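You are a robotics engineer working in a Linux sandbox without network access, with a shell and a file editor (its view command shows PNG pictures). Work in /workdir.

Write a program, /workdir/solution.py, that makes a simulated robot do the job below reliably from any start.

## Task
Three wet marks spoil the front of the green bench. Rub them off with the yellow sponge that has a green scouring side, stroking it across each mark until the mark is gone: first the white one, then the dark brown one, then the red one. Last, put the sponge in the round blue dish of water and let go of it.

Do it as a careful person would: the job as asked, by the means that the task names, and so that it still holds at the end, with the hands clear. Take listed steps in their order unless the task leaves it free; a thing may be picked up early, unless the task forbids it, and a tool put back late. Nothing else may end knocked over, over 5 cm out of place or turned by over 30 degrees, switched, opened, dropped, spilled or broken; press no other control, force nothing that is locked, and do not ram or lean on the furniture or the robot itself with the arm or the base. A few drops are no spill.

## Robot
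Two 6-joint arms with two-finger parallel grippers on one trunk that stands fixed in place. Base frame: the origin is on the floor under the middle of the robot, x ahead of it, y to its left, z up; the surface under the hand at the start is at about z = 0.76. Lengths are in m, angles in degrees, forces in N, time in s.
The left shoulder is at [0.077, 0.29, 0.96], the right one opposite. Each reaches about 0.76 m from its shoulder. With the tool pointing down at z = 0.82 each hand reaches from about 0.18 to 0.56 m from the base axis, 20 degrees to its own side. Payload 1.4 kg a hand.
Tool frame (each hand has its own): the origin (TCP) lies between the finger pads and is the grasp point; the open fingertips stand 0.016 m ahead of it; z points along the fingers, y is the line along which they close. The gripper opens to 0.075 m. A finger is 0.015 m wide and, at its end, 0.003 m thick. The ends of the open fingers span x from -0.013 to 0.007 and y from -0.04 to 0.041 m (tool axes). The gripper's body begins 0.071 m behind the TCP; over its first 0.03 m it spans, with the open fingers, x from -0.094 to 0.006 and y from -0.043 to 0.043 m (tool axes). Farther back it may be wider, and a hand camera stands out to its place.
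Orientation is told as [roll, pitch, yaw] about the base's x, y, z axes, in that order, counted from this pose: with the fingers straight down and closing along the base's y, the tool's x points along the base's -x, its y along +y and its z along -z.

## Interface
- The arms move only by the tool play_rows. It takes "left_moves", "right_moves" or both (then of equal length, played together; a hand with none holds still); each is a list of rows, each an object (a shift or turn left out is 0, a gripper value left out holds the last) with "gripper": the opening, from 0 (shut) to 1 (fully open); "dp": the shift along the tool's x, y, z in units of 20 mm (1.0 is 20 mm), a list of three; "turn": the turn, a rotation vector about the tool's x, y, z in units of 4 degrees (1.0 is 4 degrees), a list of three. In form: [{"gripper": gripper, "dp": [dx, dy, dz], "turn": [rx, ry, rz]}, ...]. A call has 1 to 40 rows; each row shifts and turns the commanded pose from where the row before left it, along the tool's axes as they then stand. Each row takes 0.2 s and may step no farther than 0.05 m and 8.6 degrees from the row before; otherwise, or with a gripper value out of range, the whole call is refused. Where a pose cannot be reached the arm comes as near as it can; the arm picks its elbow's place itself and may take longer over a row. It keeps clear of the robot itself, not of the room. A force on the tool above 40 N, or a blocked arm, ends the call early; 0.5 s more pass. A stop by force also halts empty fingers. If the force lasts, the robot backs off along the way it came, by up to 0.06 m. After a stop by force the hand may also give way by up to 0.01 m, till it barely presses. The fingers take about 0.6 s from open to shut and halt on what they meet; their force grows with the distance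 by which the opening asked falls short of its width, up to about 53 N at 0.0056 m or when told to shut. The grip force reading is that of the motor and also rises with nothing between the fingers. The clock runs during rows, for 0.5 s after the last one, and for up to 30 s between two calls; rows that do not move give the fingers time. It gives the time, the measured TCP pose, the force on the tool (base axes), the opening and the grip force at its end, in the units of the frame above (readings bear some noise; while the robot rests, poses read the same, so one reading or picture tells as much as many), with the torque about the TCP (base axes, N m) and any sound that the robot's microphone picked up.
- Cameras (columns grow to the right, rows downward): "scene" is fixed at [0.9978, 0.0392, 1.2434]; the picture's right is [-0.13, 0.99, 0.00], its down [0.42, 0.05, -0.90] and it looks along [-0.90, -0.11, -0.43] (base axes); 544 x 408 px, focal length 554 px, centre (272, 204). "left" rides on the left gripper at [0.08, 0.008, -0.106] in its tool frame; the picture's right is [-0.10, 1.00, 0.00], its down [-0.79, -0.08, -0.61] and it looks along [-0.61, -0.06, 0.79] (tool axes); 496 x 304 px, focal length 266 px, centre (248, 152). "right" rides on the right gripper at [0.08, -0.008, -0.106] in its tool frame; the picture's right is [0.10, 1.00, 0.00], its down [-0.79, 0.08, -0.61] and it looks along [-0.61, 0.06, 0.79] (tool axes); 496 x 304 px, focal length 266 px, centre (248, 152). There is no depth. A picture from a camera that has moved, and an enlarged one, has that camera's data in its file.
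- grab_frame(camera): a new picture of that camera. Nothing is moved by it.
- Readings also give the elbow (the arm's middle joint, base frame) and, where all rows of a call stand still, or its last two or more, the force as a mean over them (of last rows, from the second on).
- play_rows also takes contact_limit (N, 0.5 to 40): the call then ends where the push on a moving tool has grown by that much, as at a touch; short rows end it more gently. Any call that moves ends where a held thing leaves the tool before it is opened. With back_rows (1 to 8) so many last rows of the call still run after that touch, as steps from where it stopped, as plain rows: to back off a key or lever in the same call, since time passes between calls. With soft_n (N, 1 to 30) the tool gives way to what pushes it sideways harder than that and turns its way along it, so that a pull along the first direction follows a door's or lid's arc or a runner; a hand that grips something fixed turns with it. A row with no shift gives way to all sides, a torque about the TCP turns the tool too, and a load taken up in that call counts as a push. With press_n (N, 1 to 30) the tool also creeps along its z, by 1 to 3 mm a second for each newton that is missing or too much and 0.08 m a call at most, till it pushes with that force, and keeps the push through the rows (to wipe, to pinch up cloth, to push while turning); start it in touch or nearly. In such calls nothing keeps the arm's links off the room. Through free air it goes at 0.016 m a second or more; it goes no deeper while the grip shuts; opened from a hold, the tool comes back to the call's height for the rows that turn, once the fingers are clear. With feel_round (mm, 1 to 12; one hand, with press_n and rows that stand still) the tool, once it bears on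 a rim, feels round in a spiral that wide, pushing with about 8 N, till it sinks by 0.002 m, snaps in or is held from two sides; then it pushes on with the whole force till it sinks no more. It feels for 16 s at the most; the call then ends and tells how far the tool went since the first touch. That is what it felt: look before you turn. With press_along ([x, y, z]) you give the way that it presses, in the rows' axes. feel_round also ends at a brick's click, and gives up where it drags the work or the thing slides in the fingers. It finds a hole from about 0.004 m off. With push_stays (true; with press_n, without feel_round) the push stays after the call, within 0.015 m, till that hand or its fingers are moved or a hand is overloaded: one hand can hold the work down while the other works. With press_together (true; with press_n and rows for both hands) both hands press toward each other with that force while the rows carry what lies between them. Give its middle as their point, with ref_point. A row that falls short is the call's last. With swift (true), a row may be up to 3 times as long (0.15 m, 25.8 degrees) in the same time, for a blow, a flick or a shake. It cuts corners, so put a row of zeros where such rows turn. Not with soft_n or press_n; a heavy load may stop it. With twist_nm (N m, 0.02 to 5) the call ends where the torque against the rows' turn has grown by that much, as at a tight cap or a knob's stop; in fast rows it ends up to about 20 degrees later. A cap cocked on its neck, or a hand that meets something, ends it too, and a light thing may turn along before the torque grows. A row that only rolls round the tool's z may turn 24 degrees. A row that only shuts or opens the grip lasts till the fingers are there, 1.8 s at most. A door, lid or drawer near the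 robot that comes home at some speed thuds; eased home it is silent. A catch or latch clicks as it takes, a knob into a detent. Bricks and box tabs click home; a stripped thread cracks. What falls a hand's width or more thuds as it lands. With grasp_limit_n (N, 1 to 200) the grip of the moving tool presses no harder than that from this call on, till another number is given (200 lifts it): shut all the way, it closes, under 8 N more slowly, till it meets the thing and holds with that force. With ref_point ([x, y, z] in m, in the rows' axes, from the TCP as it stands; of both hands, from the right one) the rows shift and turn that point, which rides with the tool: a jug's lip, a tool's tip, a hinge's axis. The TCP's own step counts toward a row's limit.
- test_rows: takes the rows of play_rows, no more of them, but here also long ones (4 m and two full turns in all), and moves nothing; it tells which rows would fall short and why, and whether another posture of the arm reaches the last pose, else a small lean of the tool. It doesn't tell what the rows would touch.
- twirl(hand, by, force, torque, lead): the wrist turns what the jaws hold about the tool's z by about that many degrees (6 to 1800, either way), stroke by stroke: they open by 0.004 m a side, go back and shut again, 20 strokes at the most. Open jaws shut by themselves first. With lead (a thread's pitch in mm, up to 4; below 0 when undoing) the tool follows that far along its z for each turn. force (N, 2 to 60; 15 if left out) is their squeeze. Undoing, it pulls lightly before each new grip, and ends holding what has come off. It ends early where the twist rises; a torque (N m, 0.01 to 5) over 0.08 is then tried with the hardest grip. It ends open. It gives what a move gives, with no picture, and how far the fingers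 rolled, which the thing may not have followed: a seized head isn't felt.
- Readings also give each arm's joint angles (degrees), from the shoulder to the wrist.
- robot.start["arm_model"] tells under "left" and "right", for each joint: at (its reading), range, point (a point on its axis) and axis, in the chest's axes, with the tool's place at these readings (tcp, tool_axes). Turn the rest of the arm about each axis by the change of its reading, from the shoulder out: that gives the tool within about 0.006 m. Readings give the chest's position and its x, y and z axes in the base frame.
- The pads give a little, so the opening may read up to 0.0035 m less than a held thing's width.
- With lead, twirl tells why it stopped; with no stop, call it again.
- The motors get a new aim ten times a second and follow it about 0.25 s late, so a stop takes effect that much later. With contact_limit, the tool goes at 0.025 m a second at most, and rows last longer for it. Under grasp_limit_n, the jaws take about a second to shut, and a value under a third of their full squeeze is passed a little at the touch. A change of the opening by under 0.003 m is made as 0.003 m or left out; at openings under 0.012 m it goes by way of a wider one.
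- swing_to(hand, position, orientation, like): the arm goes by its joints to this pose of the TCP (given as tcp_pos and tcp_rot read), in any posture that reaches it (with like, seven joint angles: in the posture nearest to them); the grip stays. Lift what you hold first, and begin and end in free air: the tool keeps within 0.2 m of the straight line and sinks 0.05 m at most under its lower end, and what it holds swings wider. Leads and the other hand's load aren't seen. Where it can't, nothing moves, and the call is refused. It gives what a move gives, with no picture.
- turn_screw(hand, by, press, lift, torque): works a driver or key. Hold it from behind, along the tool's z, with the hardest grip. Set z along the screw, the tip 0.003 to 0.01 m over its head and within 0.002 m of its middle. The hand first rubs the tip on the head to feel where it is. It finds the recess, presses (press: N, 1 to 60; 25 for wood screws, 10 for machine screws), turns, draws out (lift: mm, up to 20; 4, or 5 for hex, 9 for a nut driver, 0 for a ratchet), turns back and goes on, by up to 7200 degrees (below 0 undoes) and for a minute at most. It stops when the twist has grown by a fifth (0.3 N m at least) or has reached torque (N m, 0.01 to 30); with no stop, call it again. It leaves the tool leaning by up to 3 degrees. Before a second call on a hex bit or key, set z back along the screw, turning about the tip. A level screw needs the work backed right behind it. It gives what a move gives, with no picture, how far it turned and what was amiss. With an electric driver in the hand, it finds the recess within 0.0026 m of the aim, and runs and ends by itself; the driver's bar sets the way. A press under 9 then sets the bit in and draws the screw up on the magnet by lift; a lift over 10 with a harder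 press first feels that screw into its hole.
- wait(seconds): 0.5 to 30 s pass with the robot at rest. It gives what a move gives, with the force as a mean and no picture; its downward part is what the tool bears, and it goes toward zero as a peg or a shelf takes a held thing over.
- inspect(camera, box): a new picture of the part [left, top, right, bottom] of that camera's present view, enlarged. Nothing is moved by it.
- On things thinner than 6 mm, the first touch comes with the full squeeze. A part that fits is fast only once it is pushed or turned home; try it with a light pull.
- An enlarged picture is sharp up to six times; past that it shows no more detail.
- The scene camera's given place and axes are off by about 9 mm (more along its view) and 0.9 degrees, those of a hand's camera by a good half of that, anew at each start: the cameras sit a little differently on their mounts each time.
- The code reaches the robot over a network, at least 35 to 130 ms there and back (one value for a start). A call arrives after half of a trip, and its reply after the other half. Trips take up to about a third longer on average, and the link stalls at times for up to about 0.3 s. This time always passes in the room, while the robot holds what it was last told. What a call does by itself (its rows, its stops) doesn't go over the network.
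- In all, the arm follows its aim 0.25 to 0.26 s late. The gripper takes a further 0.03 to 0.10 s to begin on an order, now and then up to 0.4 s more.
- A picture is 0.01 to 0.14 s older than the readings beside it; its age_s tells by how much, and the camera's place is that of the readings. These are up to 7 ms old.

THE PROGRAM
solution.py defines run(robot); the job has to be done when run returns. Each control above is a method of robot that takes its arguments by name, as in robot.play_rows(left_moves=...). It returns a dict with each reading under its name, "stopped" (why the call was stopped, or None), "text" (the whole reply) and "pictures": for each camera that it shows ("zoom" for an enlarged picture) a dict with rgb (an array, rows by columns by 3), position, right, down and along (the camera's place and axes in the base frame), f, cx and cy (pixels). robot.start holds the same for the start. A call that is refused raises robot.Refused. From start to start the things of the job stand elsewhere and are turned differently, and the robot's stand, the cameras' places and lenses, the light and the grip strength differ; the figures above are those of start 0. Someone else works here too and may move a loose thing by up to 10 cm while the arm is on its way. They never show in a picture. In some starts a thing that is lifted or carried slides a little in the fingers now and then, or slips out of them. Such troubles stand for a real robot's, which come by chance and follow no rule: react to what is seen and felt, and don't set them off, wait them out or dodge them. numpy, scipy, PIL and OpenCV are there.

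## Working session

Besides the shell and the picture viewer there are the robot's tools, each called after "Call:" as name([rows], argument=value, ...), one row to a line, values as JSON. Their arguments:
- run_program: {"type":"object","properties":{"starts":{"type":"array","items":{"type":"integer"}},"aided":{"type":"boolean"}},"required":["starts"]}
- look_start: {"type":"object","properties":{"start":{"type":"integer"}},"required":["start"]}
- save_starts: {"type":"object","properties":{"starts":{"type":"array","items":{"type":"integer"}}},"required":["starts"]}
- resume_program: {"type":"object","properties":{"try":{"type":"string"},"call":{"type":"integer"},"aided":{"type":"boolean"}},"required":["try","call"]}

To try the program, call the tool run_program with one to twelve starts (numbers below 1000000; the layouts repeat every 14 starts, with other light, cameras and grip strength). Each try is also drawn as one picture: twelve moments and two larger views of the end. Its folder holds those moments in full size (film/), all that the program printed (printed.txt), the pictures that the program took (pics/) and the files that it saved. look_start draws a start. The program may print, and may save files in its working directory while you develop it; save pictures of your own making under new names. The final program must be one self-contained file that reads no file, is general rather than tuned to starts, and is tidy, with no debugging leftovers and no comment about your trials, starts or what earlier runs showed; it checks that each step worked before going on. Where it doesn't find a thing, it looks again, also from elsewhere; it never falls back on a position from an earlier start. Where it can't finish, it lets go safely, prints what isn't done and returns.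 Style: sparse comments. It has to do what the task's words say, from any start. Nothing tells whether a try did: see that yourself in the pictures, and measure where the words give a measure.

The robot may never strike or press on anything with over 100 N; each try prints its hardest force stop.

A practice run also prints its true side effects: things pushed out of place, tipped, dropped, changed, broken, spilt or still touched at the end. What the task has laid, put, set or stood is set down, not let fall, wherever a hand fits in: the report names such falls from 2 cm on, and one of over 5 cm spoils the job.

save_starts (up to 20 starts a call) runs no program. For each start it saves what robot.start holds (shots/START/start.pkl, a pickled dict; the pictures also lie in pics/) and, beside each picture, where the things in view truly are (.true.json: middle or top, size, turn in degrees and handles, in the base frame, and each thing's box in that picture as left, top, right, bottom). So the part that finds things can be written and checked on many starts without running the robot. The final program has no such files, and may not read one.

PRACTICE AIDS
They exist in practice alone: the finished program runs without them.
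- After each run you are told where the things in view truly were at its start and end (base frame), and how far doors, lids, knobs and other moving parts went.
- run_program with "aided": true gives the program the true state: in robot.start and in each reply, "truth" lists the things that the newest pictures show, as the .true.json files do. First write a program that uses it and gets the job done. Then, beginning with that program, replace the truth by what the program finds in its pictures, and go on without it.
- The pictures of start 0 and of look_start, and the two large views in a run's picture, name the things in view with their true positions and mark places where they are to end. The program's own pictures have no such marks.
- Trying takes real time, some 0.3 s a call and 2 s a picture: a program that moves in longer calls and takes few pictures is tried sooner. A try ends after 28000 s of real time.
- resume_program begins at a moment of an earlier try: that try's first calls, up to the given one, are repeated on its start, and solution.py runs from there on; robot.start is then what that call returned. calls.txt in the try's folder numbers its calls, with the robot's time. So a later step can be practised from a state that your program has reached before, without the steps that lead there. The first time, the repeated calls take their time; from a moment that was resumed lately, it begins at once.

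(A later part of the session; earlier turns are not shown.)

```bash
cd /workdir && wc -l src/*.py && cat src/a_head.py src/c_arm.py
```

```text
  147 src/a_head.py
  415 src/b_vision.py
  180 src/c_arm.py
  594 src/d_job.py
   57 src/z_dev.py
 1393 total
"""Rub three wet marks off the bench with the sponge, then leave the sponge in the dish.

One hand holds the sponge, leaning outward for reach. The other hand's camera watches
from a fixed place, so sponge and target are compared in the same view.
"""
from contextlib import suppress
from itertools import product

import cv2
import numpy as np
from scipy.optimize import least_squares
from scipy.spatial.transform import Rotation

BENCH_Z = 0.76
AREA = (0.18, 0.80, -0.52, 0.52)
BENCH_RGB = np.array([133.0, 139.0, 127.0])
ORDER = ("white", "brown", "red")
SPONGE = (0.0945, 0.0622, 0.031)
SCOURER = 0.0064
DISH_RIM, DISH_FOOT, DISH_HEIGHT = 0.087, 0.070, 0.054
EYE = np.array([0.08, 0.0, -0.106])
FINGERTIPS = np.array([[0.005, -0.04, 0.016], [0.005, 0.04, 0.016]])
GRIP_Z = BENCH_Z + 0.0225
SQUEEZE = 0.4
PRESS = 0.017
TILTS = (20, 30, 40)

# Balls (x, y, z, radius in the tool frame) round the parts of the hand that hang low
HAND = np.array([[0.087, 0, -0.115, 0.018], [0.04, 0, -0.1, 0.01], [-0.015, 0, -0.075, 0.025]])
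# Camera place and the points it looks at, for the left hand; mirrored for the right
SURVEY = (((0.2, 0.22, 1.12), ((0.42, 0.17, BENCH_Z), (0.55, 0.03, BENCH_Z))),
          ((0.33, 0.2, 1.15), ((0.5, 0.3, BENCH_Z), (0.65, 0.12, BENCH_Z), (0.42, 0.0, BENCH_Z))),
          ((0.2, 0.38, 1.1), ((0.35, 0.3, BENCH_Z), (0.6, 0.35, BENCH_Z), (0.5, 0.05, BENCH_Z))))
# Places of the watching camera: back from, aside of and above what it watches
WATCH_FROM = ((0.16, 0.27, 0.35), (0.08, 0.3, 0.33), (0.0, 0.31, 0.33), (0.26, 0.25, 0.3))
# Stages of the grasp: ahead of and above the sponge's middle
APPROACH = ((-0.1, 0.09), (-0.08, 0.05), (-0.073, 0.014), (-0.04, 0.01), (0.0, 0.007))
# Paths of the sponge, ahead and left of a spot. Its wide end comes down on the spot, since
# the pinched middle would push drops aside.
TO_AND_FRO = ((0.02, 0), (-0.03, 0), (0.028, 0), (-0.03, 0), (0.02, 0))
ALL_OVER = ((0.02, 0), (-0.028, 0), (-0.028, 0.02), (0.028, 0.02), (0.028, -0.02), (-0.028, -0.02),
            (-0.028, 0), (0.02, 0))
# First guess at how far the command must lead the hand in strokes ahead, left, back and right
LEADS = np.array([[-0.004, 0, 0.005, 0, 2, 0], [-0.014, 0.015, 0, 3, 5, 0],
                  [-0.028, 0, -0.003, 0, 7, 0], [-0.014, -0.015, 0, -3, 5, 0]])
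TOOL_DOWN = np.diag([-1.0, 1.0, -1.0])


class Trouble(Exception):
    """A step went wrong and may be tried again."""


# ---------------------------------------------------------------- geometry

def turn(roll=0.0, pitch=0.0, yaw=0.0):
    return Rotation.from_euler("xyz", [roll, pitch, yaw], degrees=True).as_matrix()


def angles(matrix):
    return Rotation.from_matrix(matrix).as_euler("xyz", degrees=True)


def stance(place, z, heading, tilt):
    """A tool pose as [x, y, z, roll, pitch, yaw], leaning outward by tilt."""
    return np.array([place[0], place[1], z, 0.0, -tilt, heading])


def tool_axes(pose):
    return turn(*pose[3:]) @ TOOL_DOWN


def shifted(pose, ahead=0.0, left=0.0, up=0.0):
    return pose + np.r_[turn(yaw=pose[5]) @ [ahead, left, up], 0, 0, 0]


def bearing(v):
    return np.degrees(np.arctan2(v[1], v[0]))


def wrap(angle, period=360):
    return (angle + period / 2) % period - period / 2


def apart(a, b):
    return np.linalg.norm(np.asarray(a)[..., :2] - np.asarray(b)[..., :2], axis=-1)


def at_height(p, z):
    return np.array([p[0], p[1], z])


def project(pic, points):
    d = np.asarray(points, float) - pic["position"]
    depth = np.maximum(d @ pic["along"], 1e-3)
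    return np.stack([pic["cx"] + pic["f"] * (d @ pic["right"]) / depth,
                     pic["cy"] + pic["f"] * (d @ pic["down"]) / depth], -1)


def ray(pic, uv):
    return pic["along"] + ((uv[0] - pic["cx"]) * pic["right"]
                           + (uv[1] - pic["cy"]) * pic["down"]) / pic["f"]


def on_level(origin, direction, z):
    return origin + direction * (z - origin[2]) / min(direction[2], -1e-3)


def in_area(p):
    return AREA[0] < p[0] < AREA[1] and AREA[2] < p[1] < AREA[3]


def overlap(a, b):
    return (a & b).sum() / max(1, (a | b).sum())


def rounded_slab(low, high, low_edge, high_edge, corner=0.0078):
    points = []
    for z, edge, inward in ((low, low_edge, 1), (high, high_edge, -1)):
        for b in np.radians([0, 45, 90]):
            radius = corner - edge * (1 - np.sin(b))
            for k, (sx, sy) in enumerate(((1, 1), (-1, 1), (-1, -1), (1, -1))):
                for a in np.radians([0, 30, 60, 90]) + k * np.pi / 2:
                    points.append([sx * (SPONGE[0] / 2 - corner) + radius * np.cos(a),
                                   sy * (SPONGE[1] / 2 - corner) + radius * np.sin(a),
                                   z + inward * edge * (1 - np.cos(b))])
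    return np.array(points)


def pinched(slab):
    """The two convex halves of a slab that is squeezed in its middle."""
    end = slab[slab[:, 0] > 0]
    half = np.r_[end, end * [0.55, 0.9, 1], end * [0, 0.5, 1]]
    return half, half * [-1, 1, 1]


def circle(radius, z=0.0, n=48):
    a = np.linspace(0, 2 * np.pi, n, endpoint=False)
    return np.c_[radius * np.cos(a), radius * np.sin(a), np.full(n, z)]


SEAM = SPONGE[2] / 2 - SCOURER
WHOLE = rounded_slab(-SPONGE[2] / 2, SPONGE[2] / 2, 0.0035, 0.001)
GREEN_PART = rounded_slab(SEAM, SPONGE[2] / 2, 0.0001, 0.001)
YELLOW_PART = rounded_slab(-SPONGE[2] / 2, SEAM, 0.0035, 0.0001)
DISH = np.r_[circle(DISH_RIM), circle(DISH_FOOT, -DISH_HEIGHT)]




# ---------------------------------------------------------------- arms

class Arm:
    JOINTS = [0, 1, 3, 4, 5, 6]

    def __init__(self, robot, side):
        self.robot, self.side, self.sign = robot, side, 1 if side == "left" else -1
        model, chest = robot.start["arm_model"][side], np.array(robot.start["chest position"])
        self.at = np.radians(model["at"])[self.JOINTS]
        self.low, self.high = np.radians(model["range"])[self.JOINTS].T
        self.pivots = np.array(model["point"])[self.JOINTS] + chest
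        self.hinges = np.array(model["axis"])[self.JOINTS]
        self.hinges /= np.linalg.norm(self.hinges, axis=1)[:, None]
        self.tcp = np.array(model["tcp"]) + chest
        self.tool = Rotation.from_matrix(np.array(model["tool_axes"]).T).as_matrix()
        self.base = self.pivots[0]
        self.note(robot.start)
        self.command = self.pose.copy()
        self.tips, self.balance = [], Balance()
        self.bias = np.zeros(3)
        self.tilt, self.askew, self.floor = 0, np.zeros(2), GRIP_Z
        self.held_at, self.held_view = self.pose[:3], None
        self.leads = LEADS.copy()
        self.saw = {}

    def note(self, reply):
        self.pose = np.r_[reply[self.side + "_tcp_pos"], reply[self.side + "_tcp_rot"]]
        self.width = reply[self.side + "_grip_width"]
        self.squeeze = reply[self.side + "_finger_force"]
        self.force = reply[self.side + "_force"]

    def outward(self, place):
        return bearing(np.asarray(place)[:2] - self.base[:2])

    def reaches(self, pose, spare=0.0):
        """Whether the joints allow this pose, moved outward by spare."""
        goal = pose[:3] + turn(yaw=self.outward(pose)) @ [spare, 0, 0]
        goal_axes, q, before = tool_axes(pose), self.at.copy(), np.inf
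        for count in range(60):
            rotation, shift, pivots, hinges = np.eye(3), np.zeros(3), [], []
            steps = Rotation.from_rotvec(self.hinges * (q - self.at)[:, None]).as_matrix()
            for pivot, hinge, step in zip(self.pivots, self.hinges, steps):
                pivots.append(rotation @ pivot + shift)
                hinges.append(rotation @ hinge)
                shift, rotation = pivots[-1] - rotation @ step @ pivot, rotation @ step
            tcp = rotation @ self.tcp + shift
            twist = Rotation.from_matrix(goal_axes @ (rotation @ self.tool).T).as_rotvec()
            error = np.r_[goal - tcp, 0.2 * twist]
            size = np.linalg.norm(error)
            if size < 0.001 or (count > 12 and size > 0.97 * before):
                break
            jacobian = np.vstack([np.cross(hinges, tcp - pivots).T, 0.2 * np.transpose(hinges)])
            dq = np.linalg.solve(jacobian.T @ jacobian + 3e-4 * np.eye(6), jacobian.T @ error)
            q = np.clip(q + dq * min(1, 0.4 / np.abs(dq).max()), self.low + 0.06, self.high - 0.06)
            before = size
        return size < 0.001

    def spare(self, pose, enough=0.05):
        """How much farther out the arm could hold this pose; below zero if it can't."""
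        if self.reaches(pose, enough):
            return enough if self.reaches(pose) else -0.1
        low, high = -0.11, enough
        for _ in range(5):
            half = (low + high) / 2
            low, high = (half, high) if self.reaches(pose, half) else (low, half)
        return low

    def within_reach(self, pose):
        """This pose, drawn in as far as the arm needs."""
        if self.reaches(pose, 0.012):
            return pose
        inward = self.spare(pose, 0.012) - 0.012
        nearer = pose + np.r_[turn(yaw=self.outward(pose)) @ [inward, 0, 0], 0, 0, 0]
        return nearer if self.reaches(nearer) else pose

    def holding(self, pose):
        """This pose with the height and lean at which the held sponge lies flat on the bench."""
        return np.r_[pose[:2], self.floor, pose[3:5] + self.askew, pose[5]]

    def play(self, rows):
        """Play rows; gives the reason if they did not all run as asked."""
        try:
            reply = self.robot.play_rows(**{self.side + "_moves": rows})
        except self.robot.Refused as refusal:
            raise Trouble(f"a move was refused ({refusal})") from refusal
        self.note(reply)
        dev_reply(self, reply)  # dev
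        return reply["stopped"] or ("out of reach" if "out of reach" in reply["text"] else None)

    def move(self, goal, step=0.035, rest=0):
        """Move the commanded pose straight to the goal and tell whether it got there."""
        for _ in range(3):
            change, lag, rows = goal - self.command, self.pose - self.command, []
            n = min(36, int(max(np.linalg.norm(change[:3]) / step, np.abs(change[3:]).sum() / 8)) + 1)
            for k in range(n):
                axes, following = (tool_axes(self.command + change * j / n) for j in (k, k + 1))
                twist = Rotation.from_matrix(axes.T @ following).as_rotvec()
                rows.append({"dp": (axes.T @ change[:3] / n / 0.02).tolist(),
                             "turn": (np.degrees(twist) / 4).tolist()})
            reason = self.play(rows + [{}] * rest)
            if reason is None:
                self.command = goal.copy()
                return True
            self.command = self.pose - lag if reason == "out of reach" else self.pose.copy()
            # The soft sponge can set off the loss alarm while it is still held
            if "left the tool" not in reason or not self.holds():
                break
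        return False

    def settle(self, goal, within=0.002, step=0.012, tries=4):
        """Bring the measured pose to the goal, against sag and friction."""
        for attempt in range(tries):
            error = goal - self.pose
            if np.abs(error[:3]).max() < within and np.abs(error[3:]).max() < 1.5:
                break
            if not self.move(self.command + error * (0.8 if attempt else 1), step=step):
                raise Trouble(f"the {self.side} hand could not get there")

    def travel(self, goal, height):
        """Go to the goal, crossing over at no less than this height."""
        way = [goal]
        if apart(self.command, goal) > 0.03 or abs(goal[5] - self.command[5]) > 15:
            way = [np.r_[p[:2], height, p[3:]] for p in (self.command, goal) if p[2] < height - 0.01] + way
        # Near full stretch the arm sways unless it goes slowly
        easy = all(self.reaches(p, 0.035) for p in (self.command, goal))
        step, rest = (0.035, 1) if easy else (0.015, 3)
        arrived = all(self.move(self.within_reach(p), step, rest * (p is goal)) for p in way)
        if np.abs(self.pose - self.command)[:3].max() > 0.025:
            self.command = self.pose.copy()
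        return arrived

    def park(self):
        place = stance((0.24, self.sign * 0.38), 1.03, self.sign * 15, 10)
        if np.abs(place - self.command).max() > 1e-6:
            self.travel(place, 0.92)

    def grip(self, opening):
        for _ in range(2):
            if not self.play([{"gripper": opening}, {}, {}]):
                break
            self.command = self.pose.copy()

    def holds(self):
        return self.squeeze > 2.5 and 0.02 < self.width < 0.06

    def viewpoint(self, target, eye):
        """The pose that shows the target from the eye's place, clear of the fingers."""
        line = target - eye
        tilt = np.degrees(np.arctan2(np.hypot(*line[:2]), -line[2])) - 20
        pose = stance(eye, eye[2], bearing(line), tilt)
        pose[:3] -= tool_axes(pose) @ EYE
        return pose

    def look(self, target, eye):
        self.travel(self.viewpoint(target, eye), 0.92)
        return self.picture()

    def sponge_in_view(self):
        colours = Colours(self.picture())
        return morph(colours.yellow | colours.green, cv2.MORPH_OPEN, 5)[:200, 100:400]

    def picture(self, box=None):
        """A picture whose camera place is corrected by where it shows the fingertips."""
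        if box is None:
            reply = self.robot.grab_frame(camera=self.side)
        else:
            reply = self.robot.inspect(camera=self.side, box=box)
        pic, axes = self.balance(reply["pictures"]["zoom" if box else self.side]), tool_axes(self.pose)
        tips = find_fingertips(pic) if box is None and self.width > 0.073 else None
        if tips is not None:
            points = self.pose[:3] + FINGERTIPS @ axes.T
            fit = least_squares(lambda v: (project(pic, points - axes @ v) - tips).ravel(), [0, 0, 0])
            if np.abs(fit.x).max() < 0.015:
                self.tips.append(fit.x)
        if self.tips:
            pic["position"] = pic["position"] + axes @ np.median(self.tips, 0)
        dev_picture(self, reply, pic)  # dev
        return pic
```

```bash
cd /workdir && cat src/d_job.py | head -520
```

```text
class Watch:
    """The view of one place from the hand that does not hold the sponge."""

    def __init__(self, arm, place, eye):
        self.arm, self.eye = arm, eye
        self.aim(place)

    def aim(self, place):
        self.place = at_height(place, BENCH_Z)
        self.whole = self.arm.look(self.place, self.eye)

    def zoom(self):
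        uv = project(self.whole, self.place + np.r_[circle(0.125), circle(0.1, 0.1)])
        size = self.whole["rgb"].shape[1::-1]
        return self.arm.picture(np.r_[uv.min(0), uv.max(0)].clip(0, size * 2).astype(int).tolist())

    def patch(self):
        x, y = self.place[:2]
        patch = Patch(self.zoom(), (x - 0.1, x + 0.1, y - 0.1, y + 0.1), 0.001)
        dev_patch("", patch)  # dev
        return patch


# ---------------------------------------------------------------- the job

class Job:
    def __init__(self, robot):
        self.robot = robot
        self.arms = [Arm(robot, "left"), Arm(robot, "right")]
        self.todo = list(ORDER) + ["dish"]
        self.places = {}
        self.balance, self.dish_in_scene = Balance(), None
        self.rubbed = dict.fromkeys(ORDER, 0)
        self.holder, self.lie = None, "flat"
        self.setbacks = self.in_vain = 0

    def other(self, arm):
        return self.arms[arm is self.arms[0]]

    def do(self):
        upset = False
        while self.todo and self.setbacks < 20:
            dev_state(self)  # dev
            try:
                if upset:
                    self.regroup()
                upset = False
                self.step()
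                print("done:", self.todo.pop(0))
                self.in_vain = 0
            except Trouble as trouble:
                dev("TROUBLE", trouble)  # dev
                print("setback:", trouble)
                upset = True
                self.setbacks += 1
                self.in_vain += 1

    def step(self):
        if not self.places:
            self.survey(ORDER + ("sponge", "dish"))
        self.follow_dish()
        if self.todo[0] != "dish":
            self.wipe(self.hand_for_next(), self.todo[0])
        elif not self.stowed():
            self.stow(self.hand_for_next())
            if not self.stowed():
                raise Trouble("the sponge is not in the dish")

    def regroup(self):
        holder = self.holder
        if holder and not holder.holds():
            self.places["sponge"], self.holder = at_height(holder.held_at, BENCH_Z), None
        for arm in self.arms:
            if arm is not self.holder and arm.width < 0.07:
                arm.grip(1)
            if arm.pose[2] < GRIP_Z + 0.04:
                arm.move(np.r_[arm.pose[:2], GRIP_Z + 0.06, arm.pose[3:]], step=0.012)
        if holder:
            self.other(holder).park()

    def leave(self):
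        """Let go of whatever is still held and take both hands out of the way."""
        def let_go():
            if self.holder:
                self.lay_down(self.holder, [])

        def let_go_here():
            if self.holder:
                with suppress(Trouble):
                    self.touch_down(self.holder, self.holder.floor)
                self.holder.grip(1)

        for action in (self.regroup, let_go, let_go_here, *(arm.park for arm in self.arms)):
            with suppress(Trouble):
                action()

    # Finding things

    def scene(self):
        return self.balance(self.robot.grab_frame(camera="scene")["pictures"]["scene"])

    def survey(self, names):
        views = []
        for eye, targets in SURVEY:
            for arm in self.arms:
                for target in targets if arm is not self.holder else ():
                    pic = arm.look(*np.array([target, eye]) * [1, arm.sign, 1])
                    views.append((pic, 0.07, sightings(pic)))
            pic = self.scene()
            dev_seen({})  # dev
            places = locate(views + [(pic, 0.02, sightings(pic))])
            dev("survey", places)  # dev
            if all(name in places for name in names):
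                self.places.update({name: places[name] for name in names})
                if "dish" in names:
                    self.dish_in_scene = find_dish(pic)
                return
        raise Trouble("could not find: " + ", ".join(name for name in names if name not in places))

    def follow_dish(self):
        """Take over any shift of the dish that the fixed camera shows; tells whether there was one."""
        before, seen = self.dish_in_scene, find_dish(self.scene())
        dev_seen({})  # dev
        moved = before is not None and seen is not None and apart(seen, before) > 0.015
        if moved:
            dev("dish shifted", seen - before)  # dev
            self.places["dish"] = self.places["dish"] + seen - before
        if moved or before is None:
            self.dish_in_scene = seen
        return moved

    def look_for_sponge(self, arm):
        """The sponge as this hand's camera sees it from near by."""
        self.other(arm).park()
        for swing, tilt, distance in ((0, 40, 0.27), (0, 40, 0.4), (-arm.sign * 35, 35, 0.36)):
            place = self.places["sponge"]
            line = turn(0, -tilt, arm.outward(place) + swing) @ [0, 0, -distance]
            sponge = find_sponge(arm.look(place, place - line))
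            if sponge:
                self.places["sponge"] = at_height(sponge.place, BENCH_Z)
                if sponge.seen > 0.8:
                    return sponge
        if sponge:
            return sponge
        arm.park()
        self.survey(("sponge",))
        raise Trouble("the sponge was not where it was last seen")

    # Choosing hands and poses

    def room(self, pose):
        """Gap between the hand's camera or body and the dish."""
        points = pose[:3] + HAND[:, :3] @ tool_axes(pose).T
        beside = apart(points, self.places["dish"]) - DISH_RIM - 0.035
        return (np.maximum(beside, points[:, 2] - BENCH_Z - DISH_HEIGHT) - HAND[:, 3]).min()

    def best_stance(self, arm, name, tilt):
        """The margin of the easiest pose for holding the sponge on a place, and that pose."""
        place, best = self.places[name] + arm.bias, (-np.inf, None)
        for swing in (0, 15, -15, 30, -30, 45, -45):
            pose = stance(place, GRIP_Z, arm.outward(place) + swing, tilt)
            ease = min(arm.spare(pose), 0.05 if name == "dish" else 0.02 + self.room(pose))
            if ease > best[0] + 0.003:
                best = ease, pose
            if ease >= 0.05:
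                break
        return best

    def best_grasp(self, arm, place, yaw, errands):
        """The margin of the easiest pose for taking a sponge that lies so, and that pose."""
        best = (-np.inf, None)
        for tilt in TILTS:
            later = min([self.best_stance(arm, name, tilt)[0] for name in errands], default=0.05)
            nearer = arm.outward(place) + wrap(yaw - arm.outward(place), 180)
            for heading in (nearer, nearer - 180 * np.sign(nearer - arm.outward(place))):
                pose = stance(place, GRIP_Z, heading, tilt)
                way = [shifted(pose, ahead, 0, up - APPROACH[-1][1]) for ahead, up in APPROACH]
                ease = min(min(arm.spare(p), 0.02 + self.room(p)) for p in way)
                score = ease + min(later, 0.05) - (ease < 0.01)
                if score > best[0] + 0.005:
                    best = score, ease, pose
        return best[1:]

    def share_out(self, sponge=None):
        """Which hand takes the sponge up and to each place still to do, with few changes of hands."""
        def strain(arm, name):
            if name == "sponge":
                ease = self.best_grasp(arm, sponge.place, sponge.yaw, [])[0]
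            else:
                ease = max(self.best_stance(arm, name, tilt)[0] for tilt in TILTS)
            return (12 if name == "sponge" else 35) * (0.05 - ease) + 10 * (ease < 0.005)

        names = (["sponge"] if sponge else []) + self.todo
        strains = {(arm, name): strain(arm, name) for arm in self.arms for name in names}

        def cost(hands):
            chain = hands if sponge else (self.holder,) + hands
            changes = sum(1.5 - 0.2 * k for k in range(1, len(chain)) if chain[k] is not chain[k - 1])
            return changes + sum(strains[pair] for pair in zip(hands, names))

        hands = min(product(self.arms, repeat=len(names)), key=cost)
        dev("share", [(n, h.side, round(strains[h, n], 2), round(strains[self.other(h), n], 2)) for h, n in zip(hands, names)])  # dev
        return dict(zip(names, hands))

    def hand_for_next(self):
        """The hand for the next place, with the sponge well in it."""
        if not self.holder:
            self.take(min(self.arms, key=lambda arm: apart(arm.base, self.places["sponge"])))
        hands, name = self.share_out(), self.todo[0]
        arm = hands[name]
        if (self.holder is not arm or self.best_stance(arm, name, arm.tilt)[0] < 0
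                or self.slid(arm) or self.in_vain % 4 == 3):
            self.lay_down(arm, [name for name in self.todo if hands[name] is arm])
            self.take(arm)
        if self.holder is not arm:
            raise Trouble("the sponge did not change hands")
        return arm

    # Taking and leaving the sponge

    def take(self, looker):
        sponge = self.look_for_sponge(looker)
        hands = self.share_out(sponge)
        arm = hands["sponge"]
        if arm is not looker:
            sponge = self.look_for_sponge(arm)
        errands = [name for name in self.todo if hands[name] is arm]
        ease, grasp = self.best_grasp(arm, sponge.place, sponge.yaw, errands)
        dev("pick", arm.side, sponge.lie, sponge.place, sponge.yaw, ease, grasp)  # dev
        if sponge.lie == "edge" or ease < 0:
            self.nudge(arm, sponge)
            raise Trouble("the sponge lay badly for taking")
        self.approach(arm, sponge, grasp)
        arm.grip(SQUEEZE)
        arm.tilt, arm.held_at = -grasp[4], arm.pose[:3]
        arm.floor = arm.pose[2] if arm.pose[2] < GRIP_Z + 0.035 else GRIP_Z + 0.01
        arm.askew = arm.pose[3:5] - grasp[3:5]
        self.holder, self.lie, self.in_vain = arm, sponge.lie, 0
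        dev_truth("gripped", arm)  # dev
        arm.held_view = arm.sponge_in_view()
        arm.move(shifted(arm.command, up=0.045), step=0.012)
        self.check_hold(arm)

    def nudge(self, arm, sponge):
        """Push over a sponge that stands on edge, or draw round one that lies across the arm's reach."""
        along, across = turn(yaw=sponge.yaw).T[:2]
        outward = sponge.place - arm.base
        along, across = np.copysign(1, -along @ outward) * along, np.copysign(1, across @ outward) * across
        if sponge.lie == "edge":
            start, z = sponge.place + 0.055 * across, BENCH_Z + 0.06
        else:
            start, z = sponge.place + 0.03 * along + 0.065 * across, GRIP_Z + 0.005
        poses = [stance(start, z, arm.outward(start), tilt) for tilt in TILTS]
        pose = next((p for p in poses if arm.reaches(shifted(p, up=0.05), 0.005)), None)
        if pose is None or apart(start, self.places["dish"]) < DISH_RIM + 0.03:
            raise Trouble("the sponge is out of reach")
        arm.grip(0)
        arm.travel(shifted(pose, up=0.05), z + 0.08)
        arm.settle(pose, 0.005, tries=3)
        arm.move(arm.command - np.r_[0.085 * across, 0, 0, 0], step=0.008)
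        arm.move(shifted(arm.command, up=0.07), step=0.012)

    def approach(self, arm, sponge, grasp):
        """Bring the open fingers round the sponge, steering by the hand's camera."""
        if not arm.travel(shifted(grasp, APPROACH[0][0], 0, APPROACH[0][1]), GRIP_Z + 0.1):
            raise Trouble("the way to the sponge is blocked")
        centre, axes = sponge.place, turn(yaw=grasp[5])
        for stage, (ahead, up) in enumerate(APPROACH):
            close = stage > 1
            for attempt in range(4):
                level = turn(yaw=bearing(axes[:, 0])) @ axes.T
                shift = level @ (centre + axes @ [ahead, 0, up] - arm.pose[:3])
                dev("servo", stage, attempt, turn(yaw=-grasp[5]) @ shift)  # dev
                within = [0.007, 0.003, 0.004] if close else 0.012
                if attempt and np.all(np.abs(turn(yaw=-grasp[5]) @ shift) < within):
                    break
                if stage or attempt:
                    goal = np.r_[arm.pose[:3] + shift, angles(axes @ turn(0, grasp[4], 0))]
                    arm.settle(goal, 0.003 if close else 0.008, tries=2)
                fit = self.refit(arm, sponge.lie, centre, axes, close)
                if apart(fit.centre, centre) > (0.025 if stage else 0.06):
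                    self.places["sponge"] = at_height(fit.place, BENCH_Z)
                    raise Trouble("the sponge has moved")
                centre, axes = fit.centre, fit.axes

    def refit(self, arm, lie, centre, axes, close):
        pic = arm.picture()
        colours = Colours(pic)
        mask = sponge_mask(pic, colours)
        if mask is None:
            raise Trouble("the sponge is out of sight")
        fit = None if close else Sponge(pic, colours, mask, lie, (centre, bearing(axes[:, 0])))
        if close or not fit.sound:
            fit = Sponge(pic, colours, mask, lie, (centre, 0), known_axes=axes)
        dev("refit", fit.centre, angles(fit.axes), round(fit.match, 2), round(fit.seen, 2), round(fit.cost, 2), fit.sound)  # dev
        if not fit.sound or fit.match < (0.4 if close else 0.65):
            raise Trouble("the sponge does not lie as it did")
        return fit

    def check_hold(self, arm):
        if not arm.holds():
            dev_truth("lost", arm)  # dev
            raise Trouble("the sponge is not in the hand")
        arm.held_at = arm.pose[:3]

    def slid(self, arm):
        """Whether the sponge no longer sits in the fingers as it was taken."""
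        same = overlap(arm.sponge_in_view(), arm.held_view)
        dev("overlap", round(same, 2), arm.squeeze, arm.width)  # dev
        return same < 0.5 or arm.squeeze < 5

    def carry(self, arm, goal):
        """Take the sponge to a pose, low over the bench but clear of the dish."""
        way = np.linspace(arm.command, goal, 8)
        near = any(apart(p, self.places["dish"]) < 0.17 or self.room(p) < 0.02 for p in way)
        arrived = arm.travel(goal, arm.floor + (0.085 if near else 0.045))
        self.check_hold(arm)
        if not arrived:
            raise Trouble("the way is blocked")

    def touch_down(self, arm, level):
        """Lower the sponge till the hand stops following; gives the hand's lag in free air."""
        arm.move(shifted(arm.command, up=level + 0.02 - arm.pose[2]), step=0.006)
        lag = 0.006
        while True:
            before = arm.pose[2]
            if before < level - 0.04 or not arm.move(shifted(arm.command, up=-0.008), step=0.005):
                raise Trouble("the sponge did not come to rest where it should")
            self.check_hold(arm)
            behind, above = arm.pose[2] - arm.command[2], arm.pose[2] - level
            dev("lowering", arm.pose[2], behind, lag, level, DEV["reply"][arm.side + "_force"])  # dev
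            if before - arm.pose[2] > 0.0068:
                lag = np.clip(behind, 0.005, 0.02)
            elif behind > lag + 0.007 + np.clip(above - 0.008, 0, 0.01):
                break
        dev_truth("touch", arm)  # dev
        if above > 0.028:
            raise Trouble("something is under the sponge")
        return lag

    def set_down(self, arm, level):
        for _ in range(3):
            self.touch_down(arm, level)
            # The joints' slack is taken up before opening, or a finger would swerve into the sponge
            rest = arm.pose[2]
            while arm.pose[2] < rest + 0.003 and arm.command[2] < rest + 0.03:
                if not arm.move(shifted(arm.command, up=0.005), step=0.005):
                    break
            self.check_hold(arm)
            dev_truth("release", arm)  # dev
            arm.grip(1)
            self.places["sponge"], self.holder = at_height(arm.pose[:3] - arm.bias, BENCH_Z), None
            low, views = arm.command, []
            for up in (0.03, 0.055):
                arm.move(shifted(low, up=up), step=0.006)
                views.append(arm.picture())
            if not still_between_fingers(*views):
                break
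            arm.move(shifted(low, up=-0.01), step=0.006)
            arm.grip(SQUEEZE)
            self.holder = arm
            arm.move(shifted(low, up=0.02), step=0.006)
        else:
            raise Trouble("the sponge clings to a finger")
        arm.move(shifted(low, up=0.1), step=0.015)

    def free_spot(self, giver, taker, errands):
        """A pose that leaves the sponge on clear bench, where the taker can get it."""
        known = np.array([p[:2] for p in self.places.values()], np.float32)
        marks = [self.places[name] for name in self.todo[:-1]]
        low, high = known.min(0) - 0.03, known.max(0) + 0.03
        spots = [np.array([x, y, BENCH_Z]) for x in np.arange(low[0], high[0], 0.02)
                 for y in np.arange(low[1], high[1], 0.02)
                 if cv2.pointPolygonTest(cv2.convexHull(known), (x, y), True) > -0.025]
        spots = [p for p in spots if apart(p, self.places["dish"]) > 0.175]
        spots.sort(key=lambda p: max(apart(p, giver.base), apart(p, taker.base)))
        best = (-np.inf, None)
        for spot, swing in product(spots, (0, 20, -20, 40, -40)):
            heading = (giver.outward(spot) + taker.outward(spot)) / 2 + swing
            pose = stance(spot, GRIP_Z, heading, giver.tilt)
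            lane = [shifted(pose, ahead) for ahead in (0.02, -0.02, -0.07)]
            ease = min([apart(p, mark) - 0.055 for p in lane for mark in marks] + [0.02 + self.room(pose)])
            if ease > best[0]:
                ease = min(ease, giver.spare(shifted(pose, up=0.05)))
            if ease > best[0]:
                ease = min(ease, self.best_grasp(taker, spot, heading, errands)[0])
            if ease > best[0]:
                best = ease, pose
            if ease > 0.035:
                break
        if best[0] < 0:
            raise Trouble("no free spot for changing the grip")
        return best[1]

    def lay_down(self, taker, errands):
        giver = self.holder
        self.other(giver).park()
        pose = giver.holding(self.free_spot(giver, taker, errands))
        pose[:3] += giver.bias
        dev("lay down", pose)  # dev
        self.carry(giver, shifted(pose, up=0.04))
        giver.settle(shifted(pose, up=0.04), 0.006, tries=2)
        self.set_down(giver, giver.floor)

    # Steering the sponge by the other hand's camera

    def watches(self, arm, place):
        """One view of a place after the other, from wherever the hand can get to."""
        eyes = [at_height(place, BENCH_Z) + [-back, arm.sign * aside, up] for back, aside, up in WATCH_FROM]
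        eyes = [eye for eye in eyes if arm.spare(arm.viewpoint(place, eye), 0.03) > 0.02
                and arm.reaches(arm.viewpoint(place, eye), -0.03)] or eyes
        for eye in np.roll(eyes, -(self.setbacks // 3), axis=0):
            yield Watch(arm, place, eye)

    def miss(self, arm, pic, target):
        """The level shift that would bring the held sponge over a place of this picture."""
        self.check_hold(arm)
        level = BENCH_Z + SPONGE[2] / 2 + max(0, arm.pose[2] - arm.floor - 0.003)
        seen = find_held_sponge(pic, self.lie, arm.pose[5], at_height(target, level))
        if seen is None:
            raise Trouble("the sponge is not to be seen in the hand")
        dev("miss", turn(yaw=-arm.pose[5]) @ (target - seen))  # dev
        return np.r_[(target - seen)[:2], 0, 0, 0, 0]

    def line_up(self, arm, watch, target, hover):
        """Bring the hovering sponge over a watched place; gives the shift that is still missing."""
        for attempt in range(4):
            miss = self.miss(arm, watch.zoom(), target)
            if np.linalg.norm(miss) < 0.006 or attempt == 3:
                return miss
            goal = np.r_[(arm.pose + miss)[:2], hover[2:]]
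            arm.settle(arm.within_reach(goal), 0.004, tries=2)

    # Wiping

    def watch_mark(self, arm, colour):
        """A view of a mark, centred on it as that camera sees it."""
        place = arm.saw.get(colour, self.places[colour])
        for watch in self.watches(arm, place):
            for _ in range(3):
                seen = [p for name, p, _ in find_marks(watch.whole) if name == colour and apart(p, place) < 0.12]
                if not seen or (self.rubbed[colour] and colour in arm.saw):
                    break
                found = min(seen, key=lambda p: apart(p, place))
                if apart(found, watch.place) < 0.035:
                    watch.place = arm.saw[colour] = found
                    return watch
                watch.aim(found)
            if self.rubbed[colour]:
                return watch
        raise Trouble(f"the {colour} mark is not to be seen")

    def wipe(self, arm, colour):
        """Rub what shows of a mark, then its whole place till that makes no more change."""
        pose = arm.holding(self.best_stance(arm, colour, arm.tilt)[1])
        aside = shifted(pose, -0.055, arm.sign * 0.07, 0.08)
        self.carry(arm, aside)
        watch = self.watch_mark(self.other(arm), colour)
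        others = [self.places[name] - self.places[colour] + watch.place for name in self.todo[1:-1]]
        stain = Stain(watch.patch(), watch.place, others, not self.rubbed[colour])
        spot, blind_rounds = watch.place, 0
        while True:
            blind = spot is None
            blind_rounds += blind
            spot = watch.place if blind else spot
            path = self.path(arm, pose, colour, spot - watch.place, ALL_OVER if blind else TO_AND_FRO)
            self.rub(arm, watch, pose, colour, path)
            self.carry(arm, aside)
            spot, changed = stain.remains(watch.patch(), spot)
            if spot is None and blind and (not changed or blind_rounds > 2):
                return
            if self.rubbed[colour] >= 12:
                if stain.blot:
                    raise Trouble(f"the {colour} mark has not come off")
                return
            if self.follow_dish() and self.room(pose) < -0.02:
                raise Trouble("the dish is in the way")

    def path(self, arm, pose, colour, spot, pattern):
        """A pattern about a spot, as shifts from the mark, kept off the dish and the marks to come."""
        def clear(shift):
            for name in self.todo[1:]:
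                offset = np.abs(turn(yaw=-pose[5]) @ (self.places[name] - self.places[colour] - shift))
                gap = np.linalg.norm(np.maximum(offset - np.array(SPONGE) / 2, 0)[:2])
                if gap < (DISH_RIM if name == "dish" else 0.038):
                    return False
            return np.linalg.norm(shift) < 0.095

        def farthest(start, end):
            return next(filter(clear, np.linspace(end, start, 12)), start)

        def reachable(shift):
            return (arm.within_reach(pose + np.r_[shift, 0, 0, 0]) - pose)[:3]

        spot = farthest(np.zeros(3), reachable(spot))
        points = [farthest(spot, spot + turn(yaw=pose[5]) @ [*end, 0]) for end in pattern]
        return [reachable(p) for p in (points if apart(points[0], spot) > 0.008 else points[1:])]

    def rub(self, arm, watch, pose, colour, path):
        """Set the sponge on a path and stroke along it. The pose for the mark is corrected in place."""
        landing = np.r_[path[0], 0, 0, 0]
        hover = shifted(pose, up=0.035) + landing
        self.carry(arm, hover)
        self.line_up(arm, watch, watch.place + path[0], hover)
        self.rubbed[colour] += 1
        lag = self.touch_down(arm, arm.floor)
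        arm.floor = arm.pose[2]
        miss = self.miss(arm, watch.zoom(), watch.place + path[0])
        if np.linalg.norm(miss) > 0.06:
            raise Trouble("the sponge is not on the mark")
        pose[:3] = (arm.pose + miss - landing)[:3]
        arm.bias = at_height(pose[:3] - self.places[colour], 0)
        # The arm is stiffer near its shoulder, so less depth gives the same push
        pressed = shifted(pose, up=-lag - PRESS * np.clip(apart(pose, arm.base) / 0.5, 0.6, 1.1))
        arm.move(np.r_[arm.command[:2], pressed[2], arm.command[3:]], step=0.004, rest=4)
        for start, end in zip(path, path[1:]):
            if apart(start, end) > 0.005:
                self.stroke(arm, pressed + np.r_[end, 0, 0, 0], end - start)
```

```bash
cd /workdir && sed -n 520,600p src/d_job.py; cat build.py; cat src/z_dev.py; cat dev/inject.py; cat dev/plan1.py; cat dev/ed.py
```

```text
                self.stroke(arm, pressed + np.r_[end, 0, 0, 0], end - start)
        arm.move(np.r_[arm.pose[:2], arm.floor + 0.04, pose[3:]], step=0.012)
        self.check_hold(arm)

    def stroke(self, arm, goal, way):
        """One stroke, leading by as much as friction has held the hand back that way before."""
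        kind = round((bearing(way) - goal[5]) / 90) % 4
        lead = arm.leads[kind]
        ran = arm.move(arm.within_reach(shifted(goal, *lead[:3]) + np.r_[0, 0, 0, lead[3:]]), step=0.01)
        self.check_hold(arm)
        dev("stroke", kind, turn(yaw=-goal[5]) @ (arm.pose - goal)[:3], arm.pose[3:] - goal[3:], lead, arm.squeeze, DEV["reply"][arm.side + "_force"], ran)  # dev
        # A hand that wedges itself against the bench strokes higher from then on
        wedged = not ran or arm.force[2] > 13
        lead[2] += 0.006 if wedged else -0.001
        if not wedged:
            behind = arm.command - arm.pose
            behind[:3] = turn(yaw=-goal[5]) @ [*behind[:2], lead[2]]
            lead += 0.7 * (behind - lead)
        lead[:] = lead.clip(LEADS[kind] - [0.012, 0.012, 0, 2, 2, 0], LEADS[kind] + [0.012, 0.012, 0.012, 2, 2, 0])

    # Putting the sponge away

    def watch_dish(self, arm):
        for watch in self.watches(arm, self.places["dish"]):
            for _ in range(3):
                found = find_dish(watch.whole)
                if found is None:
                    break
                if apart(found, watch.place) < 0.04:
                    watch.place = at_height(found, BENCH_Z)
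                    return watch, found
                watch.aim(found)
        self.survey(("dish",))
        raise Trouble("the dish was not where it was last seen")

    def stow(self, arm):
        self.other(arm).park()
        hover = shifted(arm.holding(self.best_stance(arm, "dish", arm.tilt)[1]), up=0.08)
        self.carry(arm, shifted(hover, up=0.005))
        if self.follow_dish():
            raise Trouble("the dish has moved")
        watch, dish = self.watch_dish(self.other(arm))
        arm.settle(arm.within_reach(hover), 0.004, tries=2)
        closer = find_dish(watch.zoom())
        dish = dish if closer is None else closer
        miss = self.line_up(arm, watch, dish, hover)
        dev_truth("hover", arm)  # dev
        self.places["dish"] = at_height((arm.pose + miss)[:3] - arm.bias, BENCH_Z)
        if np.linalg.norm(miss) > 0.015 or self.follow_dish():
            raise Trouble("the sponge is not over the dish")
        self.set_down(arm, arm.floor + 0.007)

    def stowed(self):
        """Whether the sponge lies in the dish, out of the hands."""
        if self.holder or apart(self.places["sponge"], self.places["dish"]) > 0.15:
            return False
        nearer = min(self.arms, key=lambda arm: apart(arm.pose, self.places["dish"]))
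        nearer.park()
        watch, dish = self.watch_dish(self.other(nearer))
        return lies_in_dish(watch.zoom(), dish)


def run(robot):
    dev_start(robot)  # dev
    job = Job(robot)
    try:  # dev
        job.do()  # dev
        job.leave()  # dev
    finally:  # dev
        dev_end(job)  # dev
    return print("not done:", job.todo) if job.todo else None  # dev
    job.do()
    job.leave()
    if job.todo:
        print("not done:", ", ".join(job.todo))
import sys,re
final='--final' in sys.argv
parts=['a_head','b_vision','c_arm','d_job']+([] if final else ['z_dev'])
s=''
for n in parts:
    s=s.rstrip('\n')+('\n\n\n' if s else '')+open(f'/workdir/src/{n}.py').read().lstrip('\n')
if final: s=''.join(l for l in s.splitlines(True) if not l.rstrip().endswith('# dev'))
for f in [a for a in sys.argv[1:] if a.endswith('.py')]: s+='\n\n'+open(f).read()
compile(s,'solution.py','exec')
open('/workdir/solution.py','w').write(s.rstrip('\n')+'\n')
print(len(s.splitlines()),'lines')


import pickle, time, json
np.set_printoptions(precision=4, suppress=True, linewidth=220, legacy="1.25" if np.__version__ > "2" else False)
DEV = {"pics": [], "patches": [], "bench": [], "n": 0, "t": 0, "reply": None}
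def dev(*a):
    print(f"[{DEV['n']} {DEV['t']}]", *a, file=DEV["f"], flush=True)
def dev_start(robot):
    DEV["f"] = open("log.txt", "w"); DEV["robot"] = robot; DEV["t0"] = time.time()
    DEV["truth"] = {x["name"]: x for x in robot.start.get("truth", [])}
def dev_seen(reply):
    DEV["n"] += 1; DEV["t"] = reply.get("time_s", DEV["t"]); DEV["reply"] = reply
    for x in reply.get("truth", []):
        old = DEV["truth"].get(x["name"])
        if old and "dish" in x["name"] and apart(old["centre"], x["centre"]) > 0.004:
            dev("DISH MOVED", old["centre"], x["centre"])
        DEV["truth"][x["name"]] = x
def dev_reply(arm, reply):
    dev_seen(reply)
    if reply["stopped"] or "out of reach" in reply["text"]:
        dev("STOP", arm.side, reply["stopped"], [l for l in reply["text"].split("\n") if "reach" in l], arm.command, arm.pose, arm.width, arm.squeeze)
    extra = [k for k in reply if not k.startswith(("left_", "right_", "chest", "text", "time", "truth", "pict", "stop", "left joints", "right joints"))]
    if extra: dev("EXTRA", {k: reply[k] for k in extra})
def dev_picture(arm, reply, pic):
    dev_seen(reply)
    DEV["pics"].append((DEV["n"], arm.side, pic, arm.pose.copy(), reply.get("truth")))
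def dev_truth(tag, arm):
    out = ""
    if DEV["truth"]:
        r = DEV["robot"].grab_frame(camera=arm.side); dev_seen(r)
        DEV["pics"].append((DEV["n"], arm.side + " " + tag, r["pictures"][arm.side], arm.pose.copy(), r.get("truth")))
        s = DEV["truth"].get("sponge"); d = [x for k, x in DEV["truth"].items() if "dish" in k]
        if s:
            c = np.array(s["corners"])
            out = f"sponge {s['centre']} zs {c[:, 2]} rel {turn(yaw=-arm.pose[5]) @ (np.array(s['centre']) - arm.pose[:3])} dish-sponge {(np.array(d[0]['centre']) - s['centre'])[:2] if d else None}"
    dev(tag, arm.side, arm.pose, "err", (arm.pose - arm.command)[:3], arm.width, arm.squeeze, out)
def dev_patch(colour, patch):
    DEV["patches"].append((DEV["n"], colour, DEV["pics"][-1][2], patch.points[0, 0], patch.points[-1, -1]))
def dev_end(job):
    dev("END", job.todo, job.setbacks, round(time.time() - DEV["t0"]))
    dev_bench(job)
    pickle.dump({k: DEV[k] for k in ("pics", "patches", "bench")}, open("log.pkl", "wb"))
def dev_state(job):
    a=lambda v: v.tolist() if isinstance(v,np.ndarray) else v
    st={"todo":job.todo,"places":{k:a(v) for k,v in job.places.items()},"dish_in_scene":a(job.dish_in_scene),"rubbed":job.rubbed,"holder":job.holder and job.holder.side,"lie":job.lie,
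        "arms":[{k:a(getattr(m,k)) for k in ("command","pose","width","squeeze","bias","tilt","askew","floor","held_at","leads")}|{"tips":[a(t) for t in m.tips],"saw":{k:a(v) for k,v in m.saw.items()}} for m in job.arms]}
    open("states.txt","a").write(f"{DEV['n']} {json.dumps(st, default=float)}\n")
def dev_bench(job):
    ps = [job.places[c] for c in ORDER if c in job.places]
    if len(ps) < 3 or job.holder: return
    c = np.mean(ps, 0); arm = job.arms[0]
    with suppress(Trouble):
        w = Watch(arm, c, c + [-0.22, 0.08, 0.38])
        for dx, dy in ((-.09, -.1), (-.09, .1), (.09, -.1), (.09, .1)):
            w.aim(c + [dx, dy, 0]); pic = w.zoom()
            DEV["bench"].append((pic, w.place))
        arm.park()
LAYOUT = {0: (0.444, 0.137), 1: (0.448, 0.219), 2: (0.342, 0.136), 3: (0.445, 0.256), 4: (0.566, 0.155), 5: (0.511, 0.193), 6: (0.486, 0.213),
          7: (0.504, 0.185), 8: (0.56, 0.167), 9: (0.503, 0.236), 10: (0.54, 0.147), 11: (0.491, 0.206), 12: (0.538, 0.239), 13: (0.462, 0.195)}
FAULT = {}
def want(name):
    if "layout" not in FAULT:
        c = DEV["truth"]["sponge"]["centre"]
        FAULT["layout"] = min(LAYOUT, key=lambda k: apart(LAYOUT[k], c))
        FAULT["left"] = list(PLAN.get(FAULT["layout"], ()))
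    if name in FAULT["left"]:
        FAULT["left"].remove(name); dev("INJECT", name); print("inject", name)
        return True
def drop(arm):
    arm.play([{"gripper": 1}, {}, {}, {}]); arm.play([{"dp": [0, 0, -0.01]}]); arm.play([{"gripper": SQUEEZE}, {}, {}])
_carry, _look, _rub, _stow, _line = Job.carry, Job.look_for_sponge, Job.rub, Job.stow, Job.line_up
def carry(self, arm, goal):
    k = FAULT["carry", self.todo[0]] = FAULT.get(("carry", self.todo[0]), 0) + 1
    if want(f"before {self.todo[0]} {k}"): drop(arm)
    if want(f"edge {self.todo[0]} {k}"):
        p = arm.command.copy(); q = np.r_[p[:2], 0.83, 0, -20, p[5]]; arm.move(q)
        arm.move(np.r_[q[:2], 0.84, -70 * arm.sign, -10, q[5]], step=0.01); arm.move(shifted(arm.command, up=-0.028), step=0.005); dev_truth("edge", arm)
        arm.play([{"gripper": 1}, {}, {}, {}]); arm.play([{"dp": [0, 0, -0.5]}] * 6); arm.command = arm.pose.copy(); arm.move(shifted(arm.command, up=0.08)); arm.grip(SQUEEZE); arm.move(shifted(p, up=0.08))
    if self.todo[0] == "dish" and want("rim"):
        d = self.places["dish"]; v = (arm.pose[:3] - d) * [1, 1, 0]; v *= 0.075 / np.linalg.norm(v)
        _carry(self, arm, goal + np.r_[v, 0, 0, 0]); drop(arm)
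    if self.todo[0] == "dish" and want("outer rim"):
        d = self.places["dish"]; v = (arm.pose[:3] - d) * [1, 1, 0]; v *= 0.1 / np.linalg.norm(v)
        _carry(self, arm, goal + np.r_[v, 0, 0, 0]); drop(arm)
    _carry(self, arm, goal)
def look(self, arm):
    s = _look(self, arm)
    if want("sponge far"): s.place = s.place + [-0.05, 0.08, 0]
    elif want("sponge near"): s.place = s.place + [0.02, -0.035, 0]
    return s
def rub(self, arm, watch, pose, colour, path):
    _rub(self, arm, watch, pose, colour, path)
    if want("slide " + colour):
        self.touch_down(arm, arm.floor); arm.grip(0.85); arm.move(shifted(arm.command, -0.02, 0, 0.012), step=0.005); arm.grip(SQUEEZE)
        arm.move(shifted(arm.command, up=0.04), step=0.01)
def stow(self, arm):
    if want("dish"):
        self.places["dish"] = self.places["dish"] + [0.06, 0.07, 0]
        if self.dish_in_scene is not None: self.dish_in_scene = self.dish_in_scene + [0.06, 0.07, 0]
    if want("dish unseen"): self.places["dish"] = self.places["dish"] + [-0.06, 0.07, 0]
    _stow(self, arm)
Job.carry, Job.look_for_sponge, Job.rub, Job.stow = carry, look, rub, stow
_grasp = Job.best_grasp
def best_grasp(self, arm, place, yaw, errands):
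    r = _grasp(self, arm, place, yaw, errands)
    return (-1, r[1]) if errands and want("across") else r
Job.best_grasp = best_grasp
PLAN = {5: ["across", "before white 1"], 0: ["edge white 1", "rim"], 1: ["edge white 4", "dish unseen"], 3: ["before red 2", "outer rim"],
        9: ["across", "before dish 1"], 2: ["edge brown 1", "rim"]}
def sub(path, old, new, count=1):
    s=open('/workdir/src/'+path+'.py').read()
    assert old in s, (path, old[:80])
    open('/workdir/src/'+path+'.py','w').write(s.replace(old,new,count))
```

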